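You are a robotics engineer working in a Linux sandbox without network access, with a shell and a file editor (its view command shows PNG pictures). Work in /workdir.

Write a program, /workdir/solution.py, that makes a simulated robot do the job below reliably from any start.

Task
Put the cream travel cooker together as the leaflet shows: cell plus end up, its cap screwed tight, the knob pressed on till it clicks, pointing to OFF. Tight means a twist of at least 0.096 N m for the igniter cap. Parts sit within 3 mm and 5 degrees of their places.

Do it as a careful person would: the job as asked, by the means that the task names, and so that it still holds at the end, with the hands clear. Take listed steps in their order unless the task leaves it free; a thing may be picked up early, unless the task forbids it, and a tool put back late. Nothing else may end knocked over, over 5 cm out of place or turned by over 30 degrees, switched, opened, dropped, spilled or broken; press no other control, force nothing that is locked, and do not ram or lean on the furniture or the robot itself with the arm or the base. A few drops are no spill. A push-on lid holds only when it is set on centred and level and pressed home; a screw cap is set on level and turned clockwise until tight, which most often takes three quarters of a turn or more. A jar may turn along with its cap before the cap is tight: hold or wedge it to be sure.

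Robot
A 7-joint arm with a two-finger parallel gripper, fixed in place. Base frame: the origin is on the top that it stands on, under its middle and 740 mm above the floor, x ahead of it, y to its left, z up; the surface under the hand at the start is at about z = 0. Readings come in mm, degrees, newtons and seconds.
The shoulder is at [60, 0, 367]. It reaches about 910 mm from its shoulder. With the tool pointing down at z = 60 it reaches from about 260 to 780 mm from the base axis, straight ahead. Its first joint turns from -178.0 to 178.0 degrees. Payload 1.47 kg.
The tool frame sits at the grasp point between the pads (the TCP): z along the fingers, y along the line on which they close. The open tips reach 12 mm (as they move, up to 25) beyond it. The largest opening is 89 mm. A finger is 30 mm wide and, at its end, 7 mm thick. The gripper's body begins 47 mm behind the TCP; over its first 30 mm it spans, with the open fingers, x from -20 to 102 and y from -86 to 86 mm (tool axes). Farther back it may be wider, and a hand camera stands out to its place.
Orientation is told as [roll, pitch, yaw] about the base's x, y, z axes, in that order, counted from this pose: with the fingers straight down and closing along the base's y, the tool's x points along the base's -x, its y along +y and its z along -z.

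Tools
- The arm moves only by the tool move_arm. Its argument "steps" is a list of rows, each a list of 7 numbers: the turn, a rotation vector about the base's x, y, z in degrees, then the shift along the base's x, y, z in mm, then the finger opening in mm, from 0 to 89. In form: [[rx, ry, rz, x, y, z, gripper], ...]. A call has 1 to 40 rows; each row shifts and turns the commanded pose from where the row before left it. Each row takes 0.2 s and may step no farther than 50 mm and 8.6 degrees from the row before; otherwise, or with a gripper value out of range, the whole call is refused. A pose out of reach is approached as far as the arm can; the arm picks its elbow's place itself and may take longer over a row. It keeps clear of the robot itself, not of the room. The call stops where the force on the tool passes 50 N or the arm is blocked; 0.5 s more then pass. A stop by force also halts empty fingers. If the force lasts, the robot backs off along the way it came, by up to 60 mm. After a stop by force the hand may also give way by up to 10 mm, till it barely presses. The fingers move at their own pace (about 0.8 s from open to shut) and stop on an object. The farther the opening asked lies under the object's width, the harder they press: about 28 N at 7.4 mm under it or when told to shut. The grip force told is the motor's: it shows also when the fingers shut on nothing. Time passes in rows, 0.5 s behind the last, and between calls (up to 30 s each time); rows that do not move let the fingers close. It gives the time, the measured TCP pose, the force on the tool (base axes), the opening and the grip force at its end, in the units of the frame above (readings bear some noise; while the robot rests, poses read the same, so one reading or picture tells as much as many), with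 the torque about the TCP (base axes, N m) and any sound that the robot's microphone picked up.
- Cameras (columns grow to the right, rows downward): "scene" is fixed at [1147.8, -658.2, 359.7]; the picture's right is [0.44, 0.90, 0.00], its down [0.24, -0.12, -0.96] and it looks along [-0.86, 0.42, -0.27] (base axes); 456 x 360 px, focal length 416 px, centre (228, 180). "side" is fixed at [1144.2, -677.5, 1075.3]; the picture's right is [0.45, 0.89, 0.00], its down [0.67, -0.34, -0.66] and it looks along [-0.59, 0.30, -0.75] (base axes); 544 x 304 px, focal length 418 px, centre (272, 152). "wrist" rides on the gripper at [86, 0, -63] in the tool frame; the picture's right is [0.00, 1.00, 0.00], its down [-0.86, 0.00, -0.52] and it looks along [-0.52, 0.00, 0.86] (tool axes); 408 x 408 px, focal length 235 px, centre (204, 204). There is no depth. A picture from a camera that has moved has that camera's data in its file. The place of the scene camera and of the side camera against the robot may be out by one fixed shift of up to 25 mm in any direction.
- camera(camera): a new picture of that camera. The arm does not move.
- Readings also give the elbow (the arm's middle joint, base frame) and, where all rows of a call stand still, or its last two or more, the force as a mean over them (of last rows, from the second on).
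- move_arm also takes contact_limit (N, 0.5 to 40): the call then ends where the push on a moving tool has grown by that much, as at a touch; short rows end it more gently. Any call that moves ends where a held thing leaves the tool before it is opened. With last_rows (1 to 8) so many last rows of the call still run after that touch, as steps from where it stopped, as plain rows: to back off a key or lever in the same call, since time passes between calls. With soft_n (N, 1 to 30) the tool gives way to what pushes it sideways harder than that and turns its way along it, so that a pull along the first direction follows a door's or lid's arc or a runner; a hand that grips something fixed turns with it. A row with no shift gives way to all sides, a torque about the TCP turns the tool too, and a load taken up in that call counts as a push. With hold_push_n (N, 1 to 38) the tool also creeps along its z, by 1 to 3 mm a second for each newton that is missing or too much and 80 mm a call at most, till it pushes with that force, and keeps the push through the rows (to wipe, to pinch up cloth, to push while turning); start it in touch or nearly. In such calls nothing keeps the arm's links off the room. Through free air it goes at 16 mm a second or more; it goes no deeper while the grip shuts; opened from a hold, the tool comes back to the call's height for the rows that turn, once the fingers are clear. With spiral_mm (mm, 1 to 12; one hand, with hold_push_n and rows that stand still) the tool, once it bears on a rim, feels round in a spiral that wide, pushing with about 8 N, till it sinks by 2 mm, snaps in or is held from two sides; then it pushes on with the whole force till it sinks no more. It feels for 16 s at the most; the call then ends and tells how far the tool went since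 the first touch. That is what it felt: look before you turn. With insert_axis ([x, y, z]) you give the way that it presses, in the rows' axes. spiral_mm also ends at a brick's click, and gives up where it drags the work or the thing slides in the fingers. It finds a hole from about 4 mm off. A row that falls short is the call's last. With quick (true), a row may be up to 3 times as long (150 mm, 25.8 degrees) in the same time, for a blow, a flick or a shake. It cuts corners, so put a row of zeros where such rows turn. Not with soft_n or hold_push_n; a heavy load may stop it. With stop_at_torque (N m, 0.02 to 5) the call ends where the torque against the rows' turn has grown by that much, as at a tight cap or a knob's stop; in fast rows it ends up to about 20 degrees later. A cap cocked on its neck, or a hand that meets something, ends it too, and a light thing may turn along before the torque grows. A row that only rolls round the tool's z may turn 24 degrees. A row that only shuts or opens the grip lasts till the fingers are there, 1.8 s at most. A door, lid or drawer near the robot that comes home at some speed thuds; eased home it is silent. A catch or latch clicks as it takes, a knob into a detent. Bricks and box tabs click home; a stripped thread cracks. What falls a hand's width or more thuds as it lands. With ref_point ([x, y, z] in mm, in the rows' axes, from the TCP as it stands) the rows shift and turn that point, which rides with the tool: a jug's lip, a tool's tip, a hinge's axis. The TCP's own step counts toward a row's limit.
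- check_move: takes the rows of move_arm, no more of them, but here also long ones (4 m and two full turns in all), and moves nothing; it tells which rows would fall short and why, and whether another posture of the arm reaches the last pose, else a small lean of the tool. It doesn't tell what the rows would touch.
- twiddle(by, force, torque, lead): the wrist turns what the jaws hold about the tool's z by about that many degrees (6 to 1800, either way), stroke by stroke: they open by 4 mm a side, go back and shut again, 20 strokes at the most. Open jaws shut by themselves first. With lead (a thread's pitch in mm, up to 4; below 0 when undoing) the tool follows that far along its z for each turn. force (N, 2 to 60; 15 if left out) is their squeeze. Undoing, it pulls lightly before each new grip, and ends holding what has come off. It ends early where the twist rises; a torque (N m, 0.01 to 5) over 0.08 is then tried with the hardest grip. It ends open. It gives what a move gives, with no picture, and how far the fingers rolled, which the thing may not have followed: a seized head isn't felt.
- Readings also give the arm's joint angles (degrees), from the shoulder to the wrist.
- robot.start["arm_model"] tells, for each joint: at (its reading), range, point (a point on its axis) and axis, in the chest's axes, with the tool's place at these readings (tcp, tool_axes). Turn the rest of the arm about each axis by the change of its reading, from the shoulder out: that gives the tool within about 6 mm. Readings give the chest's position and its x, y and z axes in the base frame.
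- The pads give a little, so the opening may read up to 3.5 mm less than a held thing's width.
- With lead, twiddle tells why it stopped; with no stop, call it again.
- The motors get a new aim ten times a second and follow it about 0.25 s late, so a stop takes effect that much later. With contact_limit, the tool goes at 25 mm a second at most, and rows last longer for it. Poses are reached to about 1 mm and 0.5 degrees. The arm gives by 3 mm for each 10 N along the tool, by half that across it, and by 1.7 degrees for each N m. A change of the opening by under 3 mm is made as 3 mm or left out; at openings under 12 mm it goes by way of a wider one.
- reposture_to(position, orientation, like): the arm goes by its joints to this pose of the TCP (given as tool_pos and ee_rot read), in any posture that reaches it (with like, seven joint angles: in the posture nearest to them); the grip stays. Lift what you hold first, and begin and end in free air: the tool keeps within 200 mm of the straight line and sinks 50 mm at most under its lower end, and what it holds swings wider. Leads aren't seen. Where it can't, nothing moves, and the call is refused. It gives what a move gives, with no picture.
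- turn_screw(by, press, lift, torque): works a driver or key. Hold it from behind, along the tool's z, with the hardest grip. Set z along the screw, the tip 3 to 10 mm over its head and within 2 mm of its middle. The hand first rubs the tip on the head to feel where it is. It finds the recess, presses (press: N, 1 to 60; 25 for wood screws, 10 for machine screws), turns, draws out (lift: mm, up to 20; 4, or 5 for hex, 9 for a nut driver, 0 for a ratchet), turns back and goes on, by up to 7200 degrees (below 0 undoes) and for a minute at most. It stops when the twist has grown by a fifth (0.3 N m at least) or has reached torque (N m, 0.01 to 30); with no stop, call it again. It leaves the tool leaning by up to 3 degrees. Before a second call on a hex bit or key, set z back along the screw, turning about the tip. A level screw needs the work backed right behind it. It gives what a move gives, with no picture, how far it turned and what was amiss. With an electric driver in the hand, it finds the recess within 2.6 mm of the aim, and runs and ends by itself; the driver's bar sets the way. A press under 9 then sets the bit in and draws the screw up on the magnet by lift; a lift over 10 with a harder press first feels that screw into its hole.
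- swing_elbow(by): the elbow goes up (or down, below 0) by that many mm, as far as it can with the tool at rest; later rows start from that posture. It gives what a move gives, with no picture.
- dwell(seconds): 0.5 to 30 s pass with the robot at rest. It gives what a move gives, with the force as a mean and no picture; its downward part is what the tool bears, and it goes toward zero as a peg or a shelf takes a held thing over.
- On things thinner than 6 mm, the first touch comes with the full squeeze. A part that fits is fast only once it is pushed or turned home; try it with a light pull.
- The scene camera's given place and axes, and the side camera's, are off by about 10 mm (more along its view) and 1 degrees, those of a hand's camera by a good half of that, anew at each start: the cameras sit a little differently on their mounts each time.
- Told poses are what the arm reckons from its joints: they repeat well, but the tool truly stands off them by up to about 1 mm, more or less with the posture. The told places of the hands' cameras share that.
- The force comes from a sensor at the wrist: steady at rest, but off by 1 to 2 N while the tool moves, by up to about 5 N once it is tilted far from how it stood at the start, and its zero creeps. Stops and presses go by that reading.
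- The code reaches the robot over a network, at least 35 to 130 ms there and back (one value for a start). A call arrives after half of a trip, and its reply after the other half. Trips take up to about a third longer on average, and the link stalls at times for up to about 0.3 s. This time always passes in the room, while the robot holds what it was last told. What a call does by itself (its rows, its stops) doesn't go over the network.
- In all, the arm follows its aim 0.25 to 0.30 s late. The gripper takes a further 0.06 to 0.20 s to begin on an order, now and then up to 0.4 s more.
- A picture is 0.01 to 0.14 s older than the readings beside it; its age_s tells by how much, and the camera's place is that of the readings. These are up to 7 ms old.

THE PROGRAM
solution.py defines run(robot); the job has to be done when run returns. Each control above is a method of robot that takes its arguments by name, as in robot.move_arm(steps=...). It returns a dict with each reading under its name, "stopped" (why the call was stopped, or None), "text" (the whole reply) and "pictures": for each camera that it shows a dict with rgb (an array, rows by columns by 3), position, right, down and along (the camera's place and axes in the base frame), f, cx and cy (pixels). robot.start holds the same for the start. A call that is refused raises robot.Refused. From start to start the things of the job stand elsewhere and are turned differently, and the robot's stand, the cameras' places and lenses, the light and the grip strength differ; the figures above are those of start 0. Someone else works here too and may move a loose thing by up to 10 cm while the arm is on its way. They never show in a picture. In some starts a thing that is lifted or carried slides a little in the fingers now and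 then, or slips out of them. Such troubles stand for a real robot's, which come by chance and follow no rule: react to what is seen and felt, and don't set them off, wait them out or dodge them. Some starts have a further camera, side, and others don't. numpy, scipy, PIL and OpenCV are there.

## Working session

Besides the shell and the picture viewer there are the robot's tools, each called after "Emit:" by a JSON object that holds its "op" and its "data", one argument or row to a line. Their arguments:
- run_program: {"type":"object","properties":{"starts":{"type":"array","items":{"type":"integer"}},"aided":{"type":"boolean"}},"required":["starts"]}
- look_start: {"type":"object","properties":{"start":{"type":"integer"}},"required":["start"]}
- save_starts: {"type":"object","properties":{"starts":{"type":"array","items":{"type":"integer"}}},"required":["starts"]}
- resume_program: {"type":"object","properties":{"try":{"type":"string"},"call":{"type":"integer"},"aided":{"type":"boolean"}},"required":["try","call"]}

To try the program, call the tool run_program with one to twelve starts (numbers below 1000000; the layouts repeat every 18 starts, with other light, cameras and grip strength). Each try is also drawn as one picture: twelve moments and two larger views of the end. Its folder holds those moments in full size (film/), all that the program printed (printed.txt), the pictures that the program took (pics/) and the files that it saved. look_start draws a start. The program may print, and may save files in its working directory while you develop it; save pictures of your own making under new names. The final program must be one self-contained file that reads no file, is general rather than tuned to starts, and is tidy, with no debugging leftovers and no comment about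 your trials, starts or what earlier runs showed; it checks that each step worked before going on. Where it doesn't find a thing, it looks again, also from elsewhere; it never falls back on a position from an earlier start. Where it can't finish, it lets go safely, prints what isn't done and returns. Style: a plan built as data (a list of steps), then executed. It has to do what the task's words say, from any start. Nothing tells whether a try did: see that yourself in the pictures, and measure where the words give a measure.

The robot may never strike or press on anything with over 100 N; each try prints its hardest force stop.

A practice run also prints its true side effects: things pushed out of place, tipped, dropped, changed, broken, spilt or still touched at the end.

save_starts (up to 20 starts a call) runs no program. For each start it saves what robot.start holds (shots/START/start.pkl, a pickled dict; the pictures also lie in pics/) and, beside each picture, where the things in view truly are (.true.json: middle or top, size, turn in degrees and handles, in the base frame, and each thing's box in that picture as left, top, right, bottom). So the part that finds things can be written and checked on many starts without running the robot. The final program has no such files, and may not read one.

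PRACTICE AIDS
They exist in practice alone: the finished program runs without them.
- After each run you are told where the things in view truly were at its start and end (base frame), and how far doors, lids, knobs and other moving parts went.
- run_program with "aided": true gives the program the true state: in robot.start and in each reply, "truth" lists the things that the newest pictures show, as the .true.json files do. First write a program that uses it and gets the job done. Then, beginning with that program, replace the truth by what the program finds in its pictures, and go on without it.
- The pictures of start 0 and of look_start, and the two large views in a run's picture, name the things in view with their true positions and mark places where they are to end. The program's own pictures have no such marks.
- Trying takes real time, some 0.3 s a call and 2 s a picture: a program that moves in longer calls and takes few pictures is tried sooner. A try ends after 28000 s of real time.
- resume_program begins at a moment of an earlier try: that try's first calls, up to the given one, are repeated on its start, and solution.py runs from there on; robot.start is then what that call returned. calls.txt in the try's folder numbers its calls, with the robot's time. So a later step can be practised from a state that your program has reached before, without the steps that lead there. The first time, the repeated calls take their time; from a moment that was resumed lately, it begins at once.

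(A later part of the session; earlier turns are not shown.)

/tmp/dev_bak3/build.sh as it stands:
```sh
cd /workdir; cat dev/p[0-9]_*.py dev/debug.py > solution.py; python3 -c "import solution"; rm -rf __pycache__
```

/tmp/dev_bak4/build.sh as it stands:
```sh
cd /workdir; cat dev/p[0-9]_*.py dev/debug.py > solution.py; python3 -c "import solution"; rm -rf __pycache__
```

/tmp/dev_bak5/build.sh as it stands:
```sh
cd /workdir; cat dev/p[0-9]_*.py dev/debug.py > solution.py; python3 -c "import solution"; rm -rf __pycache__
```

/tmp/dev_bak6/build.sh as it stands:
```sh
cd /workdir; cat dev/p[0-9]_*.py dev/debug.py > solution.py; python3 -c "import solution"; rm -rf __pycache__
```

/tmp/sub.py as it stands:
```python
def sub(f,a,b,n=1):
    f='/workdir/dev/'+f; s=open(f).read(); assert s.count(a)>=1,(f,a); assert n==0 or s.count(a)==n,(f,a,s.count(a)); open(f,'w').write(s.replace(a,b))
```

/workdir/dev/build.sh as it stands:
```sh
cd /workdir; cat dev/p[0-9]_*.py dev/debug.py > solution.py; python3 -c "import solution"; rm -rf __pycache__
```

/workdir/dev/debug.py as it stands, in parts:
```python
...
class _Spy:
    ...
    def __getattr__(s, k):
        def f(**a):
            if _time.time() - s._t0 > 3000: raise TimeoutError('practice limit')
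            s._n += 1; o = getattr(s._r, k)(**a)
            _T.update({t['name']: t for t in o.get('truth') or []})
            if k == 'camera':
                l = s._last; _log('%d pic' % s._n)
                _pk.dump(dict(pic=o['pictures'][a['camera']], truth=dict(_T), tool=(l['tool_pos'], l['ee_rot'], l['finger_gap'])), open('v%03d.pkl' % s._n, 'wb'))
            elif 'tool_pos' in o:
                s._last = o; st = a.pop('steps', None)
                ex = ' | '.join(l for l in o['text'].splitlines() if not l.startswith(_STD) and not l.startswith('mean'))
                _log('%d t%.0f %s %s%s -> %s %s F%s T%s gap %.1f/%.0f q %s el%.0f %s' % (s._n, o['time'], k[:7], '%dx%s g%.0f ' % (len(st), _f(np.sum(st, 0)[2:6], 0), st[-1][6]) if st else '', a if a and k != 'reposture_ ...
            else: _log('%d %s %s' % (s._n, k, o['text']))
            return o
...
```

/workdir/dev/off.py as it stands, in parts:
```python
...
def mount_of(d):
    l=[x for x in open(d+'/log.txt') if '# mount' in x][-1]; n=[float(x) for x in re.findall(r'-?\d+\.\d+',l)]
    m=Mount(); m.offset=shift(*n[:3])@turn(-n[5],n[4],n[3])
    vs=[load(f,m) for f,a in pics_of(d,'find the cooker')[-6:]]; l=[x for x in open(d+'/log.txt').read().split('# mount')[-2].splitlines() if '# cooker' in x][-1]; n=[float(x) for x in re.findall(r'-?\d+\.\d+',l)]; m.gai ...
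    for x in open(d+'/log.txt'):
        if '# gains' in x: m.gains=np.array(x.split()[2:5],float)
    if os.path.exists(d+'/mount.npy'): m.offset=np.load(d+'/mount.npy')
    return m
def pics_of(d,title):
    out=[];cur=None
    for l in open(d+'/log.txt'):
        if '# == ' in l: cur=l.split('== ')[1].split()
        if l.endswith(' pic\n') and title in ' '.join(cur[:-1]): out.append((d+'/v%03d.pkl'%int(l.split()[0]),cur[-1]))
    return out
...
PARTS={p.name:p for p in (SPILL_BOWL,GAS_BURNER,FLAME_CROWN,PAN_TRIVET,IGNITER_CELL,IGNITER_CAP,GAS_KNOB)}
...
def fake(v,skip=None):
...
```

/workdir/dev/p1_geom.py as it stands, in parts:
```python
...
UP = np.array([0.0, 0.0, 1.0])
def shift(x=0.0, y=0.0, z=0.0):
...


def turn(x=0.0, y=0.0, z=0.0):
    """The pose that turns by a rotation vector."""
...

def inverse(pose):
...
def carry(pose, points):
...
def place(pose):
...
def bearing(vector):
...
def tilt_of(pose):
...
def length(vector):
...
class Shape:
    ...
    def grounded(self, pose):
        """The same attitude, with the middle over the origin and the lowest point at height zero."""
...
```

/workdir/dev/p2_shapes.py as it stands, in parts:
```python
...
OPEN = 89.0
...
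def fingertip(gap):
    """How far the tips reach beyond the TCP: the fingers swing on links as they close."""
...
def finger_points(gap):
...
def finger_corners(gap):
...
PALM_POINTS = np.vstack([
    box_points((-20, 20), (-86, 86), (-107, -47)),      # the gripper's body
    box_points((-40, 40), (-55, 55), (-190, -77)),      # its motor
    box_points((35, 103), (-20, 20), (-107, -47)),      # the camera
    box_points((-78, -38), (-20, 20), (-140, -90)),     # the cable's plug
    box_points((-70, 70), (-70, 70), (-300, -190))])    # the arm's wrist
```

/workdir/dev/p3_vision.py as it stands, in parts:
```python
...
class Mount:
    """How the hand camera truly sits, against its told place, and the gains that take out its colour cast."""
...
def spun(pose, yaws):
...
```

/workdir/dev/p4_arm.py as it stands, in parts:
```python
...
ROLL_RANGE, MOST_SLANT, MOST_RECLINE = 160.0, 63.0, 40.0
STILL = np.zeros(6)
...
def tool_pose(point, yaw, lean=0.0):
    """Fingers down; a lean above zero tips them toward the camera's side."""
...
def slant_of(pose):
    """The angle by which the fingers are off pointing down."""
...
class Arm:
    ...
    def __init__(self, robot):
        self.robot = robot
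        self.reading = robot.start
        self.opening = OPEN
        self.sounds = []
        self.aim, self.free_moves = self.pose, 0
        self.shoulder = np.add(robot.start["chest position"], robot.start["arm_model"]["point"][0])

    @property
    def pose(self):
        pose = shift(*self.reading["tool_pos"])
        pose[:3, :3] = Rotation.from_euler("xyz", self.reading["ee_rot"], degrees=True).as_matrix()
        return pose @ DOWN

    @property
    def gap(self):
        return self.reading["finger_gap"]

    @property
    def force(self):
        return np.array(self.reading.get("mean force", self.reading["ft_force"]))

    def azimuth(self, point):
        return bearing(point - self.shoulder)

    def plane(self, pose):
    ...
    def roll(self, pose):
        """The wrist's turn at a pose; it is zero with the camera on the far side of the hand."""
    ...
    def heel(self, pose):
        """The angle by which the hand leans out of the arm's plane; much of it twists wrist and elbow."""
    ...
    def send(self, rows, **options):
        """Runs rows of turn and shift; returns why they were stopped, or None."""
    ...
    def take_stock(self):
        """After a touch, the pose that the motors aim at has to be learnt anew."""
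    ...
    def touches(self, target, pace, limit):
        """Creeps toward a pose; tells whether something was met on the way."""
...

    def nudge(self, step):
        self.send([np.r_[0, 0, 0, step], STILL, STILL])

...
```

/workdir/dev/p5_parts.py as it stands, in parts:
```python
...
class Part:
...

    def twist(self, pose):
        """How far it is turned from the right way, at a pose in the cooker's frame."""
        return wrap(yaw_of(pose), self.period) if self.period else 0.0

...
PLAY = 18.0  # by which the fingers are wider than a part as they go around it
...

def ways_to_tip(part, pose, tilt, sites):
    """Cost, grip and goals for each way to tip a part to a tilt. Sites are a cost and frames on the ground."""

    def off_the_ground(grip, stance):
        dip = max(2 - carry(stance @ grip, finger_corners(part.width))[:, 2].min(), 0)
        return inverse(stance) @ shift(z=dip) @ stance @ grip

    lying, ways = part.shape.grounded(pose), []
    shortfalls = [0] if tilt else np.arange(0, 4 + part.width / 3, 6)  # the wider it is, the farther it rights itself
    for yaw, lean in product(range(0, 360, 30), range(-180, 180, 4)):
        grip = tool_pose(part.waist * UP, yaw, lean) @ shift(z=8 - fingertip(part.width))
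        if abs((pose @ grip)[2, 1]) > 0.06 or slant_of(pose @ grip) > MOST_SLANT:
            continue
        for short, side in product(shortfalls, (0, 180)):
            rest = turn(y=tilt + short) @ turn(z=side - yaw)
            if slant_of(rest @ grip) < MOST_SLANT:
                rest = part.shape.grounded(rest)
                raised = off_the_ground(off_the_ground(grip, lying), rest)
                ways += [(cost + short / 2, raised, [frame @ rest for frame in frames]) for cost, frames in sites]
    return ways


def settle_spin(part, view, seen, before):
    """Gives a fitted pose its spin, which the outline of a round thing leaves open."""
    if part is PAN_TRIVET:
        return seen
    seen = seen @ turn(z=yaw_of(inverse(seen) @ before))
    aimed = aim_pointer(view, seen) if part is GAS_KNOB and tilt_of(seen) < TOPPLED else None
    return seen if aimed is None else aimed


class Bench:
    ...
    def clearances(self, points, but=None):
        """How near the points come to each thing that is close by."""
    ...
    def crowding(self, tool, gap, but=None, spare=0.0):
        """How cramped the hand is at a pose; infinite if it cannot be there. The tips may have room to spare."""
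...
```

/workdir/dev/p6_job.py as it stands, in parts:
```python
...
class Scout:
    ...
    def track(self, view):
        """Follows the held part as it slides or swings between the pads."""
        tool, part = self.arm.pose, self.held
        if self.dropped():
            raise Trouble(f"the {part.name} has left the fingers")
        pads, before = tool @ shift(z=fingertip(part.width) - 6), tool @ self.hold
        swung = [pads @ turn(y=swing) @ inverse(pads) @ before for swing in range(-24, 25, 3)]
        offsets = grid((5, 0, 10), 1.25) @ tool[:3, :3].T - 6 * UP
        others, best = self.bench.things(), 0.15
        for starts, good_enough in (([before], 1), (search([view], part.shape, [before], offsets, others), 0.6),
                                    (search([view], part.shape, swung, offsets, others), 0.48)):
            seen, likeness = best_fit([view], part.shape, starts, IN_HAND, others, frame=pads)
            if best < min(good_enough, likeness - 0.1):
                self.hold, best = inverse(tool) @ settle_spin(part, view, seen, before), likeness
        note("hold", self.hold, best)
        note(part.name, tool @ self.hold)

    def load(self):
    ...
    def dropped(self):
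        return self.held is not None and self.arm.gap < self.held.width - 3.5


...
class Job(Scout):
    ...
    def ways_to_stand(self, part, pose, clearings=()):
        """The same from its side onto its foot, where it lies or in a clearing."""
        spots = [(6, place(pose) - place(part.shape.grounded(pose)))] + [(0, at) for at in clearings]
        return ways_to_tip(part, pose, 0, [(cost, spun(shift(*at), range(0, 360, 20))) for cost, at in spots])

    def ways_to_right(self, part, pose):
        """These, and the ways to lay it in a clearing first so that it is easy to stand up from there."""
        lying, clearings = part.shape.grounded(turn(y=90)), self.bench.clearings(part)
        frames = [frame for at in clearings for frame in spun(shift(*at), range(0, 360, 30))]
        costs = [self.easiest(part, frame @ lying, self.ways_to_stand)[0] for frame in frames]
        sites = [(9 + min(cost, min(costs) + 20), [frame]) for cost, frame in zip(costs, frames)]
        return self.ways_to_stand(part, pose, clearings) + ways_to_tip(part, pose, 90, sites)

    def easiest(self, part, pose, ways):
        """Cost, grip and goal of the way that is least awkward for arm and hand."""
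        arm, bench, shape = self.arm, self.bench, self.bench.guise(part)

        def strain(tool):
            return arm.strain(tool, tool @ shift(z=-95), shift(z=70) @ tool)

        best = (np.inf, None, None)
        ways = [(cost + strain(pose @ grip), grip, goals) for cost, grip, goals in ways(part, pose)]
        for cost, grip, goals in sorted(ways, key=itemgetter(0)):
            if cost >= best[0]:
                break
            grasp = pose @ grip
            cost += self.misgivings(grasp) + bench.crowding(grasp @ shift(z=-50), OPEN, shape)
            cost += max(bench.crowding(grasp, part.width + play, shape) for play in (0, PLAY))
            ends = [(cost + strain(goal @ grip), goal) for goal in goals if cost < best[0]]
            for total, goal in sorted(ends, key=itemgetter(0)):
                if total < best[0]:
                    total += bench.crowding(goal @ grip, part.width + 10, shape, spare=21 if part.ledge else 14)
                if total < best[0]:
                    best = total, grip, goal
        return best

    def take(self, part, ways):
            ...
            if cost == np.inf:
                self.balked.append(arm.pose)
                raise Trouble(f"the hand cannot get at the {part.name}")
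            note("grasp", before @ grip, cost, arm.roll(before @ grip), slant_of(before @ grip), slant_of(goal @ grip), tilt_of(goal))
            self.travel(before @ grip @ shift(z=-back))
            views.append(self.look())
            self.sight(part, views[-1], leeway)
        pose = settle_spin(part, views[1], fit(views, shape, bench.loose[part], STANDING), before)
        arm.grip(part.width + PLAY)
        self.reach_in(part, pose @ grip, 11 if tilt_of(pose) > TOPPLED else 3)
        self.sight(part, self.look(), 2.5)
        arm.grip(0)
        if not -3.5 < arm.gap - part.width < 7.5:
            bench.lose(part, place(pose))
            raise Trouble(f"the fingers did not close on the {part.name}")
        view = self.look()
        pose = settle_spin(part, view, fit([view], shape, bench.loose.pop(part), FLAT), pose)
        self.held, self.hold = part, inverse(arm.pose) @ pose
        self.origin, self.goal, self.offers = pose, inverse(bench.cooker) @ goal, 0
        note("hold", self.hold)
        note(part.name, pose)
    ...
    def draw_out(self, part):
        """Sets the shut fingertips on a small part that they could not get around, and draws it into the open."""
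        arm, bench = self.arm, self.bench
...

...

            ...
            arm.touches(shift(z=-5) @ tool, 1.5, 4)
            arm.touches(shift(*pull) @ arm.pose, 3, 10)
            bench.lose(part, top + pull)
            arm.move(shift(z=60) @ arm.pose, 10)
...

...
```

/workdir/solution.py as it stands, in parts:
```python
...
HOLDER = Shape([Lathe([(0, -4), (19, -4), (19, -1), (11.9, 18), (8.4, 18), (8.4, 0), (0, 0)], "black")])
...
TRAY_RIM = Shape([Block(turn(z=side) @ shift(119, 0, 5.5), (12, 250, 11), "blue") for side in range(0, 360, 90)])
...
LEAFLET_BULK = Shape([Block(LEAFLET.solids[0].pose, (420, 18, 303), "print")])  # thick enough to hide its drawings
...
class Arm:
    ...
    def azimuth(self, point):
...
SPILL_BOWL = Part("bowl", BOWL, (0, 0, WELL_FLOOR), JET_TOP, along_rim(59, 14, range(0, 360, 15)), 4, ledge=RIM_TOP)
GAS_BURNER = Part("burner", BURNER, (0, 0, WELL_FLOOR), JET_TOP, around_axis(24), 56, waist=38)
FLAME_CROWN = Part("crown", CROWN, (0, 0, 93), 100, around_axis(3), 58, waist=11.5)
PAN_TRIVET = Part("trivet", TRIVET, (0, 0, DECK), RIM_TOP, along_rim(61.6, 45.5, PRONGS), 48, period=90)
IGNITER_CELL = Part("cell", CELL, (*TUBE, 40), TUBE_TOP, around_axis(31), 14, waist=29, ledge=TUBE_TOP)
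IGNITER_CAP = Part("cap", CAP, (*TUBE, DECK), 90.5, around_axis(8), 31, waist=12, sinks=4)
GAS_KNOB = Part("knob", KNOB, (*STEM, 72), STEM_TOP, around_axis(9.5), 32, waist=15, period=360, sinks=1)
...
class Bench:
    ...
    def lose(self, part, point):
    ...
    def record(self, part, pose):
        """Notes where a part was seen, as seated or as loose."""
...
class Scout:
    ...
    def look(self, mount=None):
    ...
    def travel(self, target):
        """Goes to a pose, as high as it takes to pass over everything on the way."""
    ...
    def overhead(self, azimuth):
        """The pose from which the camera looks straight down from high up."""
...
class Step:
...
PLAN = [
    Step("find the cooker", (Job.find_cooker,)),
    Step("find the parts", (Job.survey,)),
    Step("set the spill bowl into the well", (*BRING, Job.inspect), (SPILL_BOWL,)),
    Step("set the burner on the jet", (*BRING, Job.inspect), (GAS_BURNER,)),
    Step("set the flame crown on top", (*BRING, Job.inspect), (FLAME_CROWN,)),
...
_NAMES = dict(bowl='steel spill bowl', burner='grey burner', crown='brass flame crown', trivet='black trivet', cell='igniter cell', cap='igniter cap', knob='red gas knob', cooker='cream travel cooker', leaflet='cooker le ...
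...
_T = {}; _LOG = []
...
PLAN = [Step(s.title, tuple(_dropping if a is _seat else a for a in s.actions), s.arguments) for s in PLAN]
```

View /tmp/m.png

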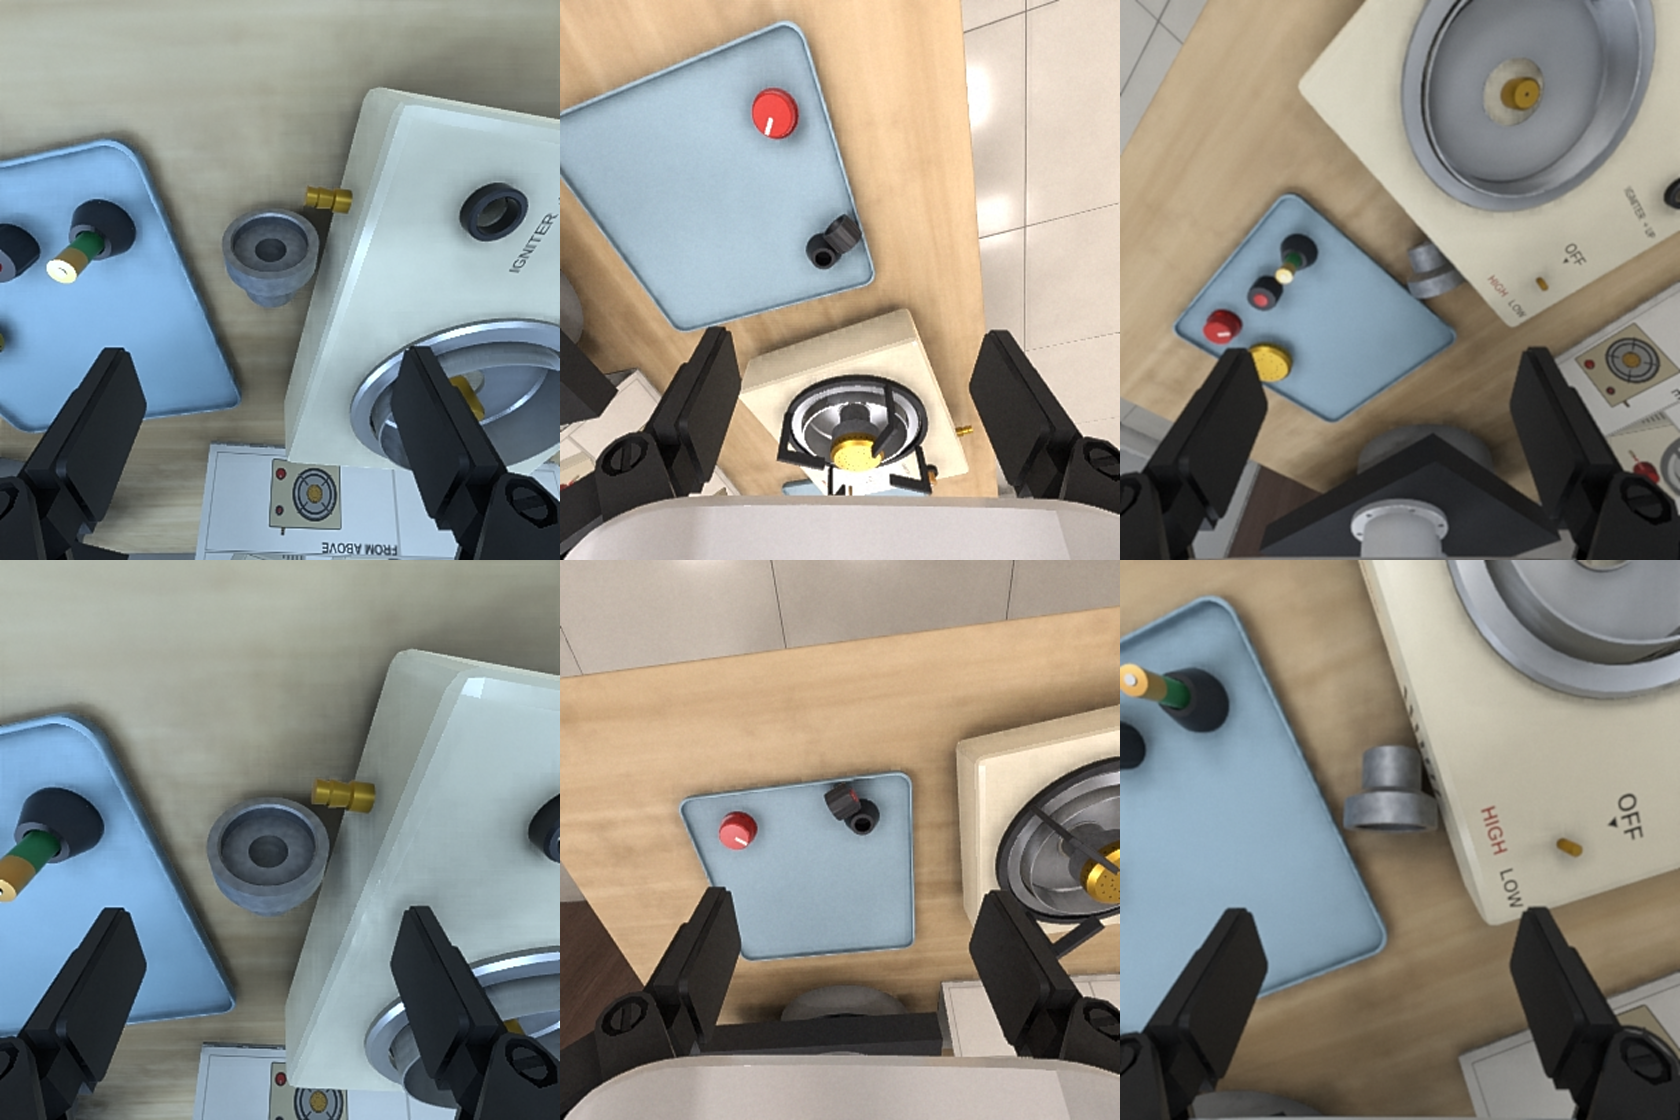

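```bash
cd /workdir && grep -n "def ways_to_seat" -A 22 dev/p6_job.py | cut -c1-130 && python3 - <<'E'
exec(open('/tmp/sub.py').read())
s=open('dev/p5_parts.py').read()
a=s.index('def ways_to_tip'); b=s.index('def settle_spin')
s=s[:a]+'''def by_the_waist(part, pose, tilt):
    """Cost, grip and new attitude for each way to tip a part to a tilt."""
    shortfalls = [0] if tilt else np.arange(0, 4 + part.width / 3, 6)  # the wider it is, the farther it rights itself
    for yaw, lean in product(range(0, 360, 30), range(-180, 180, 4)):
        grip = tool_pose(part.waist * UP, yaw, lean) @ shift(z=8 - fingertip(part.width))
        if abs((pose @ grip)[2, 1]) < 0.06:
            for short, side in product(shortfalls, (0, 180)):
                yield short / 2, grip, turn(y=tilt + short) @ turn(z=side - yaw)


def by_the_ends(part):
    """The same for carrying off a lying part whose sides are blocked."""
    for way, side, lean in product(range(0, 360, 8), (-90, 90), (0, -20, 20)):
        grip = shift(*part.shape.middle) @ turn(z=way + side) @ turn(x=side) @ shift(z=10 - fingertip(part.height))
        yield 6, grip, turn(y=90) @ turn(z=lean - way)


def ways_to_rest(part, pose, moves, sites):
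    """Cost, grip and goals for each move that the hand can make. Sites are a cost and frames on the ground."""

    def off_the_ground(grip, stance):
        dip = max(2 - carry(stance @ grip, finger_corners(part.span(grip)))[:, 2].min(), 0)
        return inverse(stance) @ shift(z=dip) @ stance @ grip

    lying, ways = part.shape.grounded(pose), []
    for effort, grip, rest in moves:
        if max(slant_of(pose @ grip), slant_of(rest @ grip)) < MOST_SLANT:
            rest = part.shape.grounded(rest)
            raised = off_the_ground(off_the_ground(grip, lying), rest)
            ways += [(cost + effort, raised, [frame @ rest for frame in frames]) for cost, frames in sites]
    return ways


'''+s[b:]
open('dev/p5_parts.py','w').write(s)
sub('p5_parts.py','''    def twist(self, pose):
''','''    @property
    def height(self):
        return 2 * self.shape.middle[2]

    def span(self, grip):
        """The distance between the pads in a grip."""
        return self.height if abs(grip[2, 1]) > 0.7 else self.width

    def twist(self, pose):
''')
sub('p6_job.py','''        return ways_to_tip(part, pose, 0, [(cost, spun(shift(*at), range(0, 360, 20))) for cost, at in spots])
''','''        sites = [(cost, spun(shift(*at), range(0, 360, 20))) for cost, at in spots]
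        return ways_to_rest(part, pose, by_the_waist(part, pose, 0), sites)
''')
sub('p6_job.py','''        return self.ways_to_stand(part, pose, clearings) + ways_to_tip(part, pose, 90, sites)
''','''        moves = [*by_the_waist(part, pose, 90), *by_the_ends(part)]
        return self.ways_to_stand(part, pose, clearings) + ways_to_rest(part, pose, moves, sites)
''')
sub('p6_job.py','''bench.crowding(grasp, part.width + play, shape)''','''bench.crowding(grasp, part.span(grip) + play, shape)''')
sub('p6_job.py','''                    total += bench.crowding(goal @ grip, part.width + 10, shape, spare=21 if part.ledge else 14)''',
'''                    total += bench.crowding(goal @ grip, part.span(grip) + 10, shape, spare=21 if part.ledge else 14)''')
sub('p6_job.py','''        arm.grip(part.width + PLAY)
''','''        arm.grip(part.span(grip) + PLAY)
''')
sub('p6_job.py','''arm.gap - part.width < 7.5''','''arm.gap - part.span(grip) < 7.5''')
sub('p6_job.py','''self.arm.gap < self.held.width - 3.5''','''self.arm.gap < self.held.span(inverse(self.hold)) - 3.5''')
sub('p6_job.py','''tool @ shift(z=fingertip(part.width) - 6), tool @ self.hold''','''tool @ shift(z=fingertip(self.arm.gap) - 6), tool @ self.hold''')
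E
cat /tmp/t3.py
```

```text
286:    def ways_to_seat(self, part, _pose):
287-        """Cost, grip and goals for each way to bring a part that stands to its seat."""
288-        goals = spun(self.bench.cooker @ shift(*part.seat), np.arange(0, 360, part.period or 15))
289-        return [(abs(lean) / 3 + 1.5 * higher, grip_at(part, point + higher * UP, yaw, lean), goals)
290-                for (point, yaw), lean, higher in product(part.grips, LEANS, (0, 6))]
291-
292-    def ways_to_stand(self, part, pose, clearings=()):
293-        """The same from its side onto its foot, where it lies or in a clearing."""
294-        spots = [(6, place(pose) - place(part.shape.grounded(pose)))] + [(0, at) for at in clearings]
295-        return ways_to_tip(part, pose, 0, [(cost, spun(shift(*at), range(0, 360, 20))) for cost, at in spots])
296-
297-    def ways_to_right(self, part, pose):
298-        """These, and the ways to lay it in a clearing first so that it is easy to stand up from there."""
299-        lying, clearings = part.shape.grounded(turn(y=90)), self.bench.clearings(part)
300-        frames = [frame for at in clearings for frame in spun(shift(*at), range(0, 360, 30))]
301-        costs = [self.easiest(part, frame @ lying, self.ways_to_stand)[0] for frame in frames]
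302-        sites = [(9 + min(cost, min(costs) + 20), [frame]) for cost, frame in zip(costs, frames)]
303-        return self.ways_to_stand(part, pose, clearings) + ways_to_tip(part, pose, 90, sites)
304-
305-    def easiest(self, part, pose, ways):
306-        """Cost, grip and goal of the way that is least awkward for arm and hand."""
307-        arm, bench, shape = self.arm, self.bench, self.bench.guise(part)
308-
exec(open('/workdir/dev/off.py').read())
rng=np.random.default_rng(int(sys.argv[1]))
for d in [['021_start36','021_start53'],['021_start37','021_start24']][int(sys.argv[1])]:
    d='/workdir/runs/'+d
    for n in ('burner','crown','cap'):
      f=[f for f,a in pics_of(d,n if n in('burner','crown') else 'cell') if a=='pick'][0]; v=load(f,Mount())
      for tilt in (90,90,180):
        j=fake(v,n); p=PARTS[n]; at=carry(j.bench.scenery[TRAY_RIM],[*rng.uniform(-90,90,2),4])
        for q in list(j.bench.loose):
            if length((place(j.bench.loose[q])-at)[:2])<60: del j.bench.loose[q]
        if length((place(j.bench.scenery[HOLDER])-at)[:2])<60: del j.bench.scenery[HOLDER]
        way=rng.uniform(0,360); j.bench.loose[p]=shift(*at)@p.shape.grounded(turn(z=way)@turn(y=tilt)); out=[]; t=time.time()
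        for k in range(5):
            r=[]; note=lambda *a: r.append(a)
            c,g,goal=j.easiest(p,j.bench.loose[p],j.ways_to_right); r=[(0,0,c)]
            if g is None: out.append('NONE'); break
            g=j.bench.loose[p]@g
            e=goal@inverse(j.bench.loose[p])@g
            out.append('[c%.0f s%.0f/%.0f h%.0f/%.0f ->%.0f]'%(r[-1][2],slant_of(g),slant_of(e),j.arm.heel(g),j.arm.heel(e),tilt_of(goal)))
            if tilt_of(goal)<40: break
            j.bench.loose[p]=shift(*carry(goal,p.shape.middle)[:2],4)@p.shape.grounded(turn(z=bearing(goal[:3,2]))@turn(y=90))
        print(d[-2:],n,'r%.0f'%length((at-j.arm.shoulder)[:2]),'dir%.0f'%wrap(way-j.arm.azimuth(at)),tilt,*out,'%.0fs'%(time.time()-t),flush=True)
```

```bash
cd /workdir && python3 - <<'E'
exec(open('/tmp/sub.py').read())
sub('p5_parts.py','''Sites are a cost and frames on the ground."""''','''A site is a cost and a frame on the ground."""''')
sub('p5_parts.py','''            ways += [(cost + effort, raised, [frame @ rest for frame in frames]) for cost, frames in sites]
''','''            ways.append((effort, raised, [(cost, frame @ rest) for cost, frame in sites]))
''')
sub('p6_job.py','''        """Cost, grip and goals for each way to bring a part that stands to its seat."""
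        goals = spun(self.bench.cooker @ shift(*part.seat), np.arange(0, 360, part.period or 15))
''','''        """Cost, grip and goals for each way to bring a part that stands to its seat. Each goal adds a cost."""
        seat = self.bench.cooker @ shift(*part.seat)
        goals = [(0, goal) for goal in spun(seat, np.arange(0, 360, part.period or 15))]
''')
sub('p6_job.py','''        sites = [(cost, spun(shift(*at), range(0, 360, 20))) for cost, at in spots]
''','''        sites = [(cost, frame) for cost, at in spots for frame in spun(shift(*at), range(0, 360, 20))]
''')
sub('p6_job.py','''min(costs) + 20), [frame]) for''','''min(costs) + 20), frame) for''')
sub('p6_job.py','''            ends = [(cost + strain(goal @ grip), goal) for goal in goals if cost < best[0]]
''','''            ends = [(cost + more + strain(goal @ grip), goal) for more, goal in goals if cost + more < best[0]]
''')
E
cat > /tmp/t10.py <<'E'
exec(open('/workdir/dev/off.py').read())
cases=[('025_start73','burner',0),('025_start67','burner',0),('025_start69','cap',0),('022_start24','cap',-1),('022_start36','knob',-1),('022_start43','cell',-1),('021_start43','cell',-1),('024_start62','crown',-1)]
for d,n,k in cases:
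    d='/workdir/runs/'+d; pic=None; found=[]
    for l in open(d+'/log.txt'):
        if l.endswith(' pic\n'): pic=int(l.split()[0])
        if l.startswith('   # '+n) and ' tilt ' in l.split('ERR')[0]:
            x=[float(a) for a in re.findall(r'-?\d+\.\d+',l)]; e=[float(a) for a in re.findall(r'-?\d+\.\d+',l.split('ERR')[1])]
            if length(e[:3])<4: found.append((pic,x))
    if not found: print(d,'none'); continue
    pic,x=found[k]; v=load(d+'/v%03d.pkl'%pic,Mount()); j=fake(v,n); p=PARTS[n]
    ax=np.sin(np.radians(x[4:6])); pose=shift(*x[:3])@turn(z=bearing(ax))@turn(y=x[7]); j.bench.loose[p]=pose; t=time.time()
    c,g,goal=j.easiest(p,pose,j.ways_to_right if x[7]>40 else j.ways_to_seat)
    if g is None: print(d[-11:],n,'NONE',place(pose),x[7]); continue
    G=pose@g
    print(d[-11:],n,place(pose),'tilt',x[7],'cost %.0f span %.0f slant %.0f/%.0f heel %.0f'%(c,p.span(g),slant_of(G),slant_of(goal@g),j.arm.heel(G)),'clear',j.bench.clearances(carry(G,finger_points(round(p.span(g)+PLAY))),p.shape).round(),'goal',place(goal).round(),tilt_of(goal),'%.0fs'%(time.time()-t),flush=True)
E
python3 /tmp/t10.py
```

```text
025_start73 burner [513.7 -10.5  15.7] tilt 71.29 cost 27 span 46 slant 30/20 heel 8 clear [40. 30. 10.] goal [280.  48.  32.] 90.0 17s
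025_start67 burner [ 311.2 -273.9   17.6] tilt 73.77 cost 80 span 46 slant 43/20 heel 40 clear [40. 21. -4.] goal [236. -62.  32.] 90.0 19s
025_start69 cap [417.3 -30.5  18.9] tilt 89.05 cost 44 span 25 slant 16/20 heel 9 clear [40. 10. -1. 47.] goal [253.  63.  19.] 90.0 13s
022_start24 cap [307.1 -53.3  27.9] tilt 179.57 cost 55 span 31 slant 32/58 heel 19 clear [40. 26. 22.] goal [381.  51.  19.] 90.0 13s
022_start36 knob [ 467.8 -386.8   18.9] tilt 96.27 cost 74 span 32 slant 20/26 heel 8 clear [40.  2. -5.] goal [ 596. -316.   23.] 90.0 13s
/workdir/runs/022_start43 none
021_start43 cell [ 358.3 -279.9    0.6] tilt 2.15 cost 25 span 14 slant 2/0 heel 2 clear [40. 20. -6.] goal [ 282. -324.   40.] 8.537736462515939e-07 3s
/workdir/runs/024_start62 none
```

```bash
cd /workdir && sed -e 's/^for d,n,k in cases:/for d,n,k in [cases[1],cases[4]]:/' /tmp/t10.py > /tmp/t11.py && cat >> /tmp/t11.py <<'E'
    loc=inverse(j.bench.cooker)@pose; print('in cooker frame',place(loc),loc[:3,2],'part clear',j.bench.clearances(carry(pose,p.shape.cloud),p.shape))
    seen=set()
    for e,g,goals in ways_to_rest(p,pose,by_the_ends(p),[(0,np.eye(4))]):
        G=pose@g; key=tuple(G[:3,:3].round(2).ravel())
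        if key in seen: continue
        seen.add(key); st=j.arm.strain(G,G@shift(z=-95),shift(z=70)@G)
        cs=[j.bench.crowding(G@shift(z=-50),OPEN,p.shape)]+[j.bench.crowding(G,p.span(g)+q,p.shape) for q in (0,PLAY)]
        if st+sum(cs)<np.inf: print('  slant %.0f roll %.0f strain %.0f'%(slant_of(G),j.arm.roll(G),st),np.round(cs),j.bench.clearances(carry(G,finger_points(round(p.span(g)+PLAY))),p.shape).round(),j.bench.clearances(carry(G,PALM_POINTS),p.shape).round())
E
python3 /tmp/t11.py
```

```text
025_start67 burner [ 311.2 -273.9   17.6] tilt 73.77 cost 80 span 46 slant 43/20 heel 40 clear [40. 21. -4.] goal [236. -62.  32.] 90.0 18s
in cooker frame [  59.74 -120.88   17.6 ] [ 0.91 -0.32  0.28] part clear [40.   10.17  0.58]
  slant 35 roll 98 strain 23 [ 0. 29. 32.] [40. 20. -4.] [40. 19. 31.  5. 16.]
  slant 35 roll -82 strain 22 [ 0. 29. 32.] [40. 20. -4.] [40. 43.  5. 16.]
  slant 43 roll -85 strain 30 [ 0. 18. 20.] [40. 21. -4.] [40. 27. 35. 13. 19.]
  slant 50 roll -88 strain 38 [ 0. 21. 23.] [40. 21. -3.] [40. 21. 26. 21. 10.]
  slant 58 roll -90 strain 46 [ 5. 40. 42.] [40. 20. -2.] [40. 14. 18. 29.  3.  8.]
022_start36 knob [ 467.8 -386.8   18.9] tilt 96.27 cost 74 span 32 slant 20/26 heel 8 clear [40.  2. -5.] goal [ 596. -316.   23.] 90.0 13s
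in cooker frame [192.78 -44.74  18.9 ] [-0.98  0.16 -0.11] part clear [40.    5.45  6.49]
```

```bash
cd /workdir && python3 - <<'E'
exec(open('/tmp/sub.py').read())
sub('p6_job.py','''        moves = [*by_the_waist(part, pose, 90), *by_the_ends(part)]
''','''        moves = [(effort + abs(aside) / 3, grip @ shift(x=aside), rest) for aside in (0, -9, 9)
                 for effort, grip, rest in (*by_the_waist(part, pose, 90), *by_the_ends(part))]
''')
sub('p6_job.py','''            arm.touches(shift(*pull) @ arm.pose, 3, 10)
''','''            arm.drag(pull)
''')
sub('p4_arm.py','''    def nudge(self, step):
''','''    def drag(self, pull):
        """Bears on what is under the fingertips and draws it along."""
        self.send([STILL] * 4 + [np.r_[0, 0, 0, pull / 15]] * 15, hold_push_n=8)
        self.take_stock()

    def nudge(self, step):
''')
E
python3 /tmp/t10.py; sh dev/build.sh; sed -i 's/> 3000: raise/> 9000: raise/' dev/debug.py; sh dev/build.sh; sed -n 140,146p runs/025_start73/log.txt | cut -c1-150;  sed -n 192,198p runs/025_start67/log.txt | cut -c1-150; sed -n 496,510p runs/025_start69/log.txt | cut -c1-150
```

```text
025_start73 burner [513.7 -10.5  15.7] tilt 71.29 cost 27 span 46 slant 30/20 heel 8 clear [40. 30. 10.] goal [280.  48.  32.] 90.0 21s
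025_start67 burner [ 311.2 -273.9   17.6] tilt 73.77 cost 59 span 46 slant 35/20 heel 33 clear [40. 15.  4.] goal [236. -62.  32.] 90.0 22s
025_start69 cap [417.3 -30.5  18.9] tilt 89.05 cost 40 span 25 slant 8/20 heel 4 clear [40. 16.  2.] goal [253.  63.  19.] 90.0 16s
022_start24 cap [307.1 -53.3  27.9] tilt 179.57 cost 55 span 31 slant 32/58 heel 19 clear [40. 26. 22.] goal [381.  51.  19.] 90.0 17s
022_start36 knob [ 467.8 -386.8   18.9] tilt 96.27 cost 69 span 32 slant 8/2 heel 4 clear [40.  2. -2.] goal [ 658. -385.   23.] 90.0 17s
/workdir/runs/022_start43 none
021_start43 cell [ 358.3 -279.9    0.6] tilt 2.15 cost 25 span 14 slant 2/0 heel 2 clear [40. 20. -6.] goal [ 282. -324.   40.] 8.537736462515939e-07 3s
/workdir/runs/024_start62 none
83 t169 11x[-29 236 -118 33] g62  -> [500.2 -52.9 150.3] [0.0 -14.2 171.1] F[0.0 -0.4 -0.1] T[0.06 0.00 -0.02] gap 61.2/0 q [-8 120 -1 21] el623 !! he
84 t171 3x[0 0 0 0] g67  -> [500.1 -52.9 150.3] [0.0 -14.2 171.1] F[0.2 -0.3 0.0] T[0.05 0.02 -0.02] gap 67.2/0 q [-8 120 -1 21] el623 
85 t173 3x[0 0 0 0] g0  -> [500.2 -53.0 150.2] [0.0 -14.2 171.1] F[0.2 -0.3 0.0] T[0.04 0.02 -0.02] gap 0.0/16 q [-8 120 -1 21] el623 
   # TROUBLE PRACTICE DROP
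86 t174 3x[0 0 0 0] g0  -> [500.2 -52.9 150.2] [0.0 -14.2 171.1] F[0.2 -0.4 -0.1] T[0.06 0.03 -0.02] gap 0.0/15 q [-8 120 -1 21] el623 
87 t176 3x[0 0 0 0] g14  -> [500.1 -52.9 150.2] [0.0 -14.2 171.1] F[0.1 -0.3 0.0] T[0.04 0.02 -0.02] gap 14.0/0 q [-8 120 -1 21] el623 
88 t178 11x[0 -0 -0 40] g14 {'contact_limit': 12} -> [500.2 -53.0 190.3] [0.0 -14.2 171.1] F[-0.1 -0.4 -0.3] T[0.05 -0.01 -0.02] gap 14.0/0 q [-9 118 
113 t253 3x[0 0 0 0] g66  -> [374.8 -378.3 160.1] [-0.1 -21.0 125.2] F[-0.1 0.1 -0.4] T[0.01 0.01 0.01] gap 66.5/0 q [-15 99 -3 33] el584 
114 t255 3x[0 0 0 0] g0  -> [374.9 -378.3 160.0] [-0.1 -21.0 125.2] F[-0.2 0.1 -0.3] T[-0.01 0.00 0.01] gap 0.0/23 q [-15 99 -3 33] el584 
   # TROUBLE PRACTICE DROP
115 t256 3x[0 0 0 0] g0  -> [374.8 -378.3 160.0] [-0.1 -21.0 125.2] F[-0.1 0.0 -0.4] T[0.02 0.01 0.01] gap 0.0/23 q [-15 99 -3 33] el584 
116 t258 3x[0 0 0 0] g14  -> [374.9 -378.3 159.9] [-0.1 -21.0 125.2] F[-0.1 -0.1 -0.4] T[0.03 0.01 0.01] gap 13.9/0 q [-15 99 -3 33] el584 
117 t260 10x[0 0 0 40] g14 {'contact_limit': 12} -> [375.4 -378.6 199.7] [-0.1 -21.0 125.2] F[-0.1 0.2 -0.3] T[-0.02 0.01 0.01] gap 13.9/0 q [-16 97 -
   # == set the burner on the jet start_over
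   # == screw the cap on tight locate
   # == screw the cap on tight draw_out
   # == screw the cap on tight stand_up
   # == screw the cap on tight pick
   # grasp [379.4 7.0 36.6] yaw -0.0 zax [-0.0 0.0] 0.01 -1.24 0.00 0.00 0.00
284 t604 3x[0 0 0 18] g89  -> [445.6 -375.4 176.9] [0.6 0.7 133.8] F[-0.1 -0.4 0.3] T[0.05 0.00 0.00] gap 88.4/0 q [-7 112 -0 24] el614 
285 t609 18x[46 -66 382 -0] g89  -> [379.3 6.7 176.3] [-0.4 0.0 -179.8] F[0.0 -0.4 0.8] T[0.05 0.00 -0.01] gap 88.4/0 q [12 158 -3 -13] el664 
286 t610 4x[-0 0 0 -45] g89  -> [379.3 7.5 131.6] [-0.4 0.0 -179.9] F[0.0 -0.2 0.5] T[0.02 0.00 -0.01] gap 88.4/0 q [12 160 -1 -3] el662 
287 pic
   # cap [0.0 0.0 0.0] yaw 0.0 zax [0.0 0.0] 0.00   ERR [-422.0 41.0 -8.0] yaw 154.0 true tilt 90
   # cap [403.7 68.0 4.0] yaw 0.0 zax [0.0 0.0] 0.23   ERR [-18.3 109.0 -4.0] yaw 154.0 true tilt 90
   # TROUBLE the cap is not where it was
288 t612 3x[0 0 0 0] g89  -> [379.4 7.4 131.7] [-0.4 0.0 -179.9] F[0.1 -0.2 0.2] T[0.02 0.01 0.00] gap 88.4/0 q [12 160 -1 -3] el662 
289 t615 11x[0 0 0 40] g89 {'contact_limit': 12} -> [379.5 7.0 171.2] [-0.4 0.1 -179.9] F[0.1 -0.4 0.3] T[0.06 0.02 -0.01] gap 88.4/0 q [12 159 -3 -12
   # == screw the cap on tight start_over
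```

```bash
cd /workdir && cat > dev/resume.py <<'E'


# practice only: fills the bench from the truth, for a resumed try
def _true_survey(job):
    b = job.bench
    for aside in (40, -40, 0):
        job.travel(job.overhead(job.arm.azimuth(place(b.cooker)) + aside)); job.look()
    def tp(n): t = _T[n]; return shift(*t['centre'][:2], t['foot_top_z'][0]) @ turn(z=t['yaw'])
    b.scenery[LEAFLET_BULK] = tp('cooker leaflet') @ shift(0, -96, 0); b.scenery[HOLDER] = tp('cell holder') @ shift(z=4)
    b.tray = b.scenery[TRAY_RIM] = tp('second draining tray')
    for p in (SPILL_BOWL, GAS_BURNER, FLAME_CROWN, PAN_TRIVET, IGNITER_CELL, IGNITER_CAP, GAS_KNOB):
        t = _T.get(_NAMES[p.name])
        if t and t['tilt'] < 5: b.record(p, tp(_NAMES[p.name]))
        else: b.lose(p, np.array(t['centre'], float) if t else place(b.cooker))
    print('lost', [p.name for p in b.lost])
    PLAN[2:] = [s for s in PLAN[2:] if s.arguments and s.arguments[0] in b.lost][:1]
PLAN[1] = Step('find the parts', (_true_survey,))
E
sh dev/build.sh; cat dev/resume.py >> solution.py
```

```text
(no output)
```

Emit:
{"op": "resume_program", "data": {
  "try": "025_start73",
  "call": 88,
  "aided": true
}}

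```text
start 73: the program ran to its end; ended at 558 s after 149 calls; force stops 0; side effects: none; picture: runs/027_start73/film.png
truly, at the start (base frame, mm): cream travel cooker middle [581.0, -112.0, 42.0], turned 35.0 degrees; steel spill bowl middle [366.0, 17.0, 21.0], turned 145.0 degrees; grey burner middle [259.0, 66.0, 27.0], turned 145.0 degrees; brass flame crown middle [311.0, 133.0, 14.0], turned 145.0 degrees; black trivet middle [801.0, -305.0, 35.0], turned 157.0 degrees; igniter cell middle [468.0, 96.0, 33.0], turned 145.0 degrees; igniter cap middle [414.0, 134.0, 16.0], turned 145.0 degrees; red gas knob middle [379.0, 181.0, 15.0], turned -40.0 degrees; cell holder middle [468.0, 96.0, 15.0], turned 145.0 degrees; second draining tray middle [361.0, 80.0, 6.0], turned 145.0 degrees
truly, at the end (base frame, mm): cream travel cooker middle [581.0, -112.0, 42.0], turned 35.0 degrees; steel spill bowl middle [561.0, -139.0, 71.0], turned 119.0 degrees; grey burner middle [560.0, -140.0, 77.0], turned -35.0 degrees; brass flame crown middle [311.0, 133.0, 14.0], turned 145.0 degrees; black trivet middle [801.0, -305.0, 35.0], turned 157.0 degrees; igniter cell middle [468.0, 96.0, 33.0], turned 145.0 degrees; igniter cap middle [414.0, 134.0, 16.0], turned 145.0 degrees; red gas knob middle [379.0, 180.0, 15.0], turned -40.0 degrees; cooker leaflet middle [350.0, -339.0, 133.0], turned 127.0 degrees; cell holder middle [468.0, 96.0, 15.0], turned 145.0 degrees; first draining tray middle [801.0, -305.0, 6.0], turned 145.0 degrees; second draining tray middle [361.0, 80.0, 6.0], turned 145.0 degrees
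lost ['burner']
The cooker is put together.
```

```bash
cd /workdir && grep -n "TROUBLE\|grasp\|draw \|# burner\|# cooker\|real" runs/027_start73/log.txt | cut -c1-200
```

```text
13:   # cooker [566.8 -133.9 0.0] yaw 35.6 zax [0.0 0.0] 0.57 0.42 0.39 0.57   ERR [6.2 6.2 0.0] yaw 0.6 true tilt 0
28:   # cooker [560.3 -141.5 0.0] yaw 35.2 zax [0.0 0.0] 0.60 0.52 0.49 0.57 0.58 0.64   ERR [-0.0 -1.5 -0.0] yaw 0.2 true tilt 0
60:   # burner [513.5 -10.6 15.5] yaw 44.0 zax [43.1 41.2] 0.57 tilt 71.65 0.59 0.50 0.58   ERR [-0.8 -1.5 -0.3] yaw 141.0 true tilt 71
63:   # grasp [522.7 5.7 35.9] yaw -54.0 zax [29.3 -5.3] 26.98 -54.74 29.88 20.00 90.00
70:   # burner [513.9 -10.2 15.5] yaw 43.6 zax [43.4 40.9] 0.58   ERR [-0.3 -1.2 -0.3] yaw 140.6 true tilt 71
71:   # grasp [523.2 6.1 35.9] yaw -54.3 zax [29.2 -5.4] 26.97 -55.16 29.79 20.00 90.00
75:   # burner [513.7 -9.9 15.5] yaw 44.0 zax [43.3 41.0] 0.55   ERR [-0.5 -0.8 -0.3] yaw 141.0 true tilt 71
79:   # burner [513.5 -9.4 15.5] yaw 43.9 zax [43.4 40.9] 0.48   ERR [-0.7 -0.3 -0.3] yaw 140.9 true tilt 71
83:   # burner [513.3 -10.0 15.5] yaw 44.0 zax [43.3 41.0]    ERR [0.1 0.1 -0.3] yaw 140.0 true tilt 71
87:   # burner [513.2 -9.9 50.4] yaw 44.0 zax [43.9 39.8]    ERR [0.2 -0.1 -0.1] yaw 140.0 true tilt 71
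95:   # burner [279.4 47.7 62.2] yaw 149.5 zax [30.6 59.4]    ERR [-0.9 -0.5 0.2] yaw 178.5 true tilt 90
114:   # burner [275.6 41.9 19.8] yaw 68.2 zax [20.6 61.8] 0.61 tilt 71.69 0.64 0.52 0.65   ERR [-0.3 -1.8 -1.0] yaw 107.2 true tilt 72
115:   # grasp [291.3 81.3 43.8] yaw -111.8 zax [-9.9 -25.6] 2.69 -146.23 27.69 44.00 0.00
121:   # burner [275.6 41.8 19.8] yaw 68.0 zax [20.8 61.7] 0.66   ERR [-0.2 -1.9 -1.0] yaw 107.0 true tilt 72
122:   # grasp [291.5 81.1 43.8] yaw -111.9 zax [-10.0 -25.5] 2.69 -146.26 27.69 44.00 0.00
126:   # burner [275.6 42.2 19.8] yaw 68.2 zax [20.8 61.7] 0.67   ERR [-0.2 -1.6 -1.0] yaw 107.2 true tilt 72
130:   # burner [275.5 42.3 19.8] yaw 68.3 zax [20.7 61.7] 0.69   ERR [-0.4 -1.5 -1.0] yaw 107.3 true tilt 72
134:   # burner [275.9 42.2 19.8] yaw 68.2 zax [21.1 61.5]    ERR [0.1 -0.6 -1.0] yaw 107.2 true tilt 72
138:   # burner [275.2 42.5 55.0] yaw 68.3 zax [21.1 61.2]    ERR [-0.5 -1.3 -0.7] yaw 107.3 true tilt 72
143:   # burner [292.4 65.9 34.1] yaw 159.7 zax [-1.9 1.9]    ERR [-0.3 -1.4 -1.0] yaw 134.7 true tilt 1
166:   # burner [290.7 68.1 2.9] yaw -41.1 zax [0.2 -0.2] 0.73 tilt 0.31 0.71 0.80 0.65   ERR [-0.2 -2.0 -1.1] yaw -65.1 true tilt 0
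168:   # grasp [293.3 69.8 50.4] yaw 38.9 zax [-6.4 -4.8] 2.72 19.80 8.06 8.00 0.00
174:   # burner [290.4 68.0 2.9] yaw -40.8 zax [0.2 -0.2] 0.68   ERR [-0.6 -2.0 -1.1] yaw -64.8 true tilt 0
175:   # grasp [292.9 69.8 50.4] yaw 38.9 zax [-6.4 -4.8] 2.72 19.79 8.06 8.00 0.00
179:   # burner [289.9 67.7 2.9] yaw -40.5 zax [0.2 -0.2] 0.66   ERR [-1.0 -2.4 -1.1] yaw -64.5 true tilt 0
183:   # burner [289.2 67.2 2.9] yaw -40.3 zax [0.2 -0.2] 0.58   ERR [-1.7 -2.9 -1.1] yaw -64.3 true tilt 0
187:   # burner [289.5 66.7 2.9] yaw -41.1 zax [0.2 -0.2]    ERR [-2.4 -2.3 -1.1] yaw -65.1 true tilt 0
191:   # burner [290.6 67.2 39.0] yaw -41.1 zax [0.3 0.1]    ERR [-1.3 -1.8 -0.0] yaw -65.1 true tilt 0
198:   # burner [561.3 -142.5 114.1] yaw -99.9 zax [-0.1 -0.1]    ERR [-1.8 -1.5 -0.9] yaw -64.9 true tilt 0
199:   # cooker [560.5 -141.8 0.0] yaw 35.2 zax [0.0 0.0] 0.65   ERR [0.1 -1.8 -0.0] yaw 0.2 true tilt 0
203:   # burner [560.5 -141.9 88.4] yaw -99.9 zax [-0.3 0.0]    ERR [-1.7 -0.9 -0.6] yaw -64.9 true tilt 0
204:   # cooker [560.3 -141.6 0.0] yaw 35.2 zax [0.0 0.0] 0.67   ERR [-0.1 -1.6 -0.0] yaw 0.2 true tilt 0
212:   # cooker [560.2 -141.5 0.0] yaw 35.2 zax [0.0 0.0] 0.60   ERR [-0.2 -1.5 -0.0] yaw 0.2 true tilt 0
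218:   # cooker [560.4 -141.5 0.0] yaw 35.2 zax [0.0 0.0] 0.72   ERR [0.0 -1.5 -0.0] yaw 0.2 true tilt 0
220:   # burner [559.9 -141.5 54.0] yaw 35.2 zax [0.0 0.1] 0.73   ERR [-0.1 -1.4 0.0] yaw 70.2 true tilt 0
221:real 598 s, cpu 336 s
```

Emit:
{"op": "resume_program", "data": {
  "try": "025_start67",
  "call": 117,
  "aided": true
}}

```text
start 67: the program ran to its end; ended at 648 s after 148 calls; force stops 0; side effects: none; picture: runs/028_start67/film.png
truly, at the start (base frame, mm): cream travel cooker middle [331.0, -407.0, 42.0], turned 177.0 degrees; steel spill bowl middle [260.0, -140.0, 21.0], turned 91.0 degrees; grey burner middle [237.0, -25.0, 27.0], turned 91.0 degrees; brass flame crown middle [322.0, -28.0, 14.0], turned 91.0 degrees; black trivet middle [291.0, -694.0, 35.0], turned 114.0 degrees; igniter cell middle [383.0, -177.0, 33.0], turned 91.0 degrees; igniter cap middle [382.0, -111.0, 16.0], turned 91.0 degrees; red gas knob middle [390.0, -34.0, 15.0], turned 141.0 degrees; cell holder middle [383.0, -177.0, 15.0], turned 91.0 degrees; second draining tray middle [307.0, -100.0, 6.0], turned 91.0 degrees
truly, at the end (base frame, mm): cream travel cooker middle [331.0, -407.0, 42.0], turned 177.0 degrees; steel spill bowl middle [365.0, -397.0, 71.0], turned 63.0 degrees; grey burner middle [365.0, -398.0, 77.0], turned -159.0 degrees; brass flame crown middle [322.0, -28.0, 14.0], turned 91.0 degrees; black trivet middle [291.0, -694.0, 35.0], turned 114.0 degrees; igniter cell middle [387.0, -172.0, 33.0], turned 90.0 degrees; igniter cap middle [382.0, -111.0, 16.0], turned 91.0 degrees; red gas knob middle [390.0, -34.0, 15.0], turned 141.0 degrees; cell holder middle [387.0, -172.0, 15.0], turned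 90.0 degrees; second draining tray middle [307.0, -100.0, 6.0], turned 91.0 degrees; first draining tray middle [291.0, -694.0, 6.0], turned 102.0 degrees; cooker leaflet middle [-15.0, -446.0, 133.0], turned 93.0 degrees
lost ['burner']
The cooker is put together.
```

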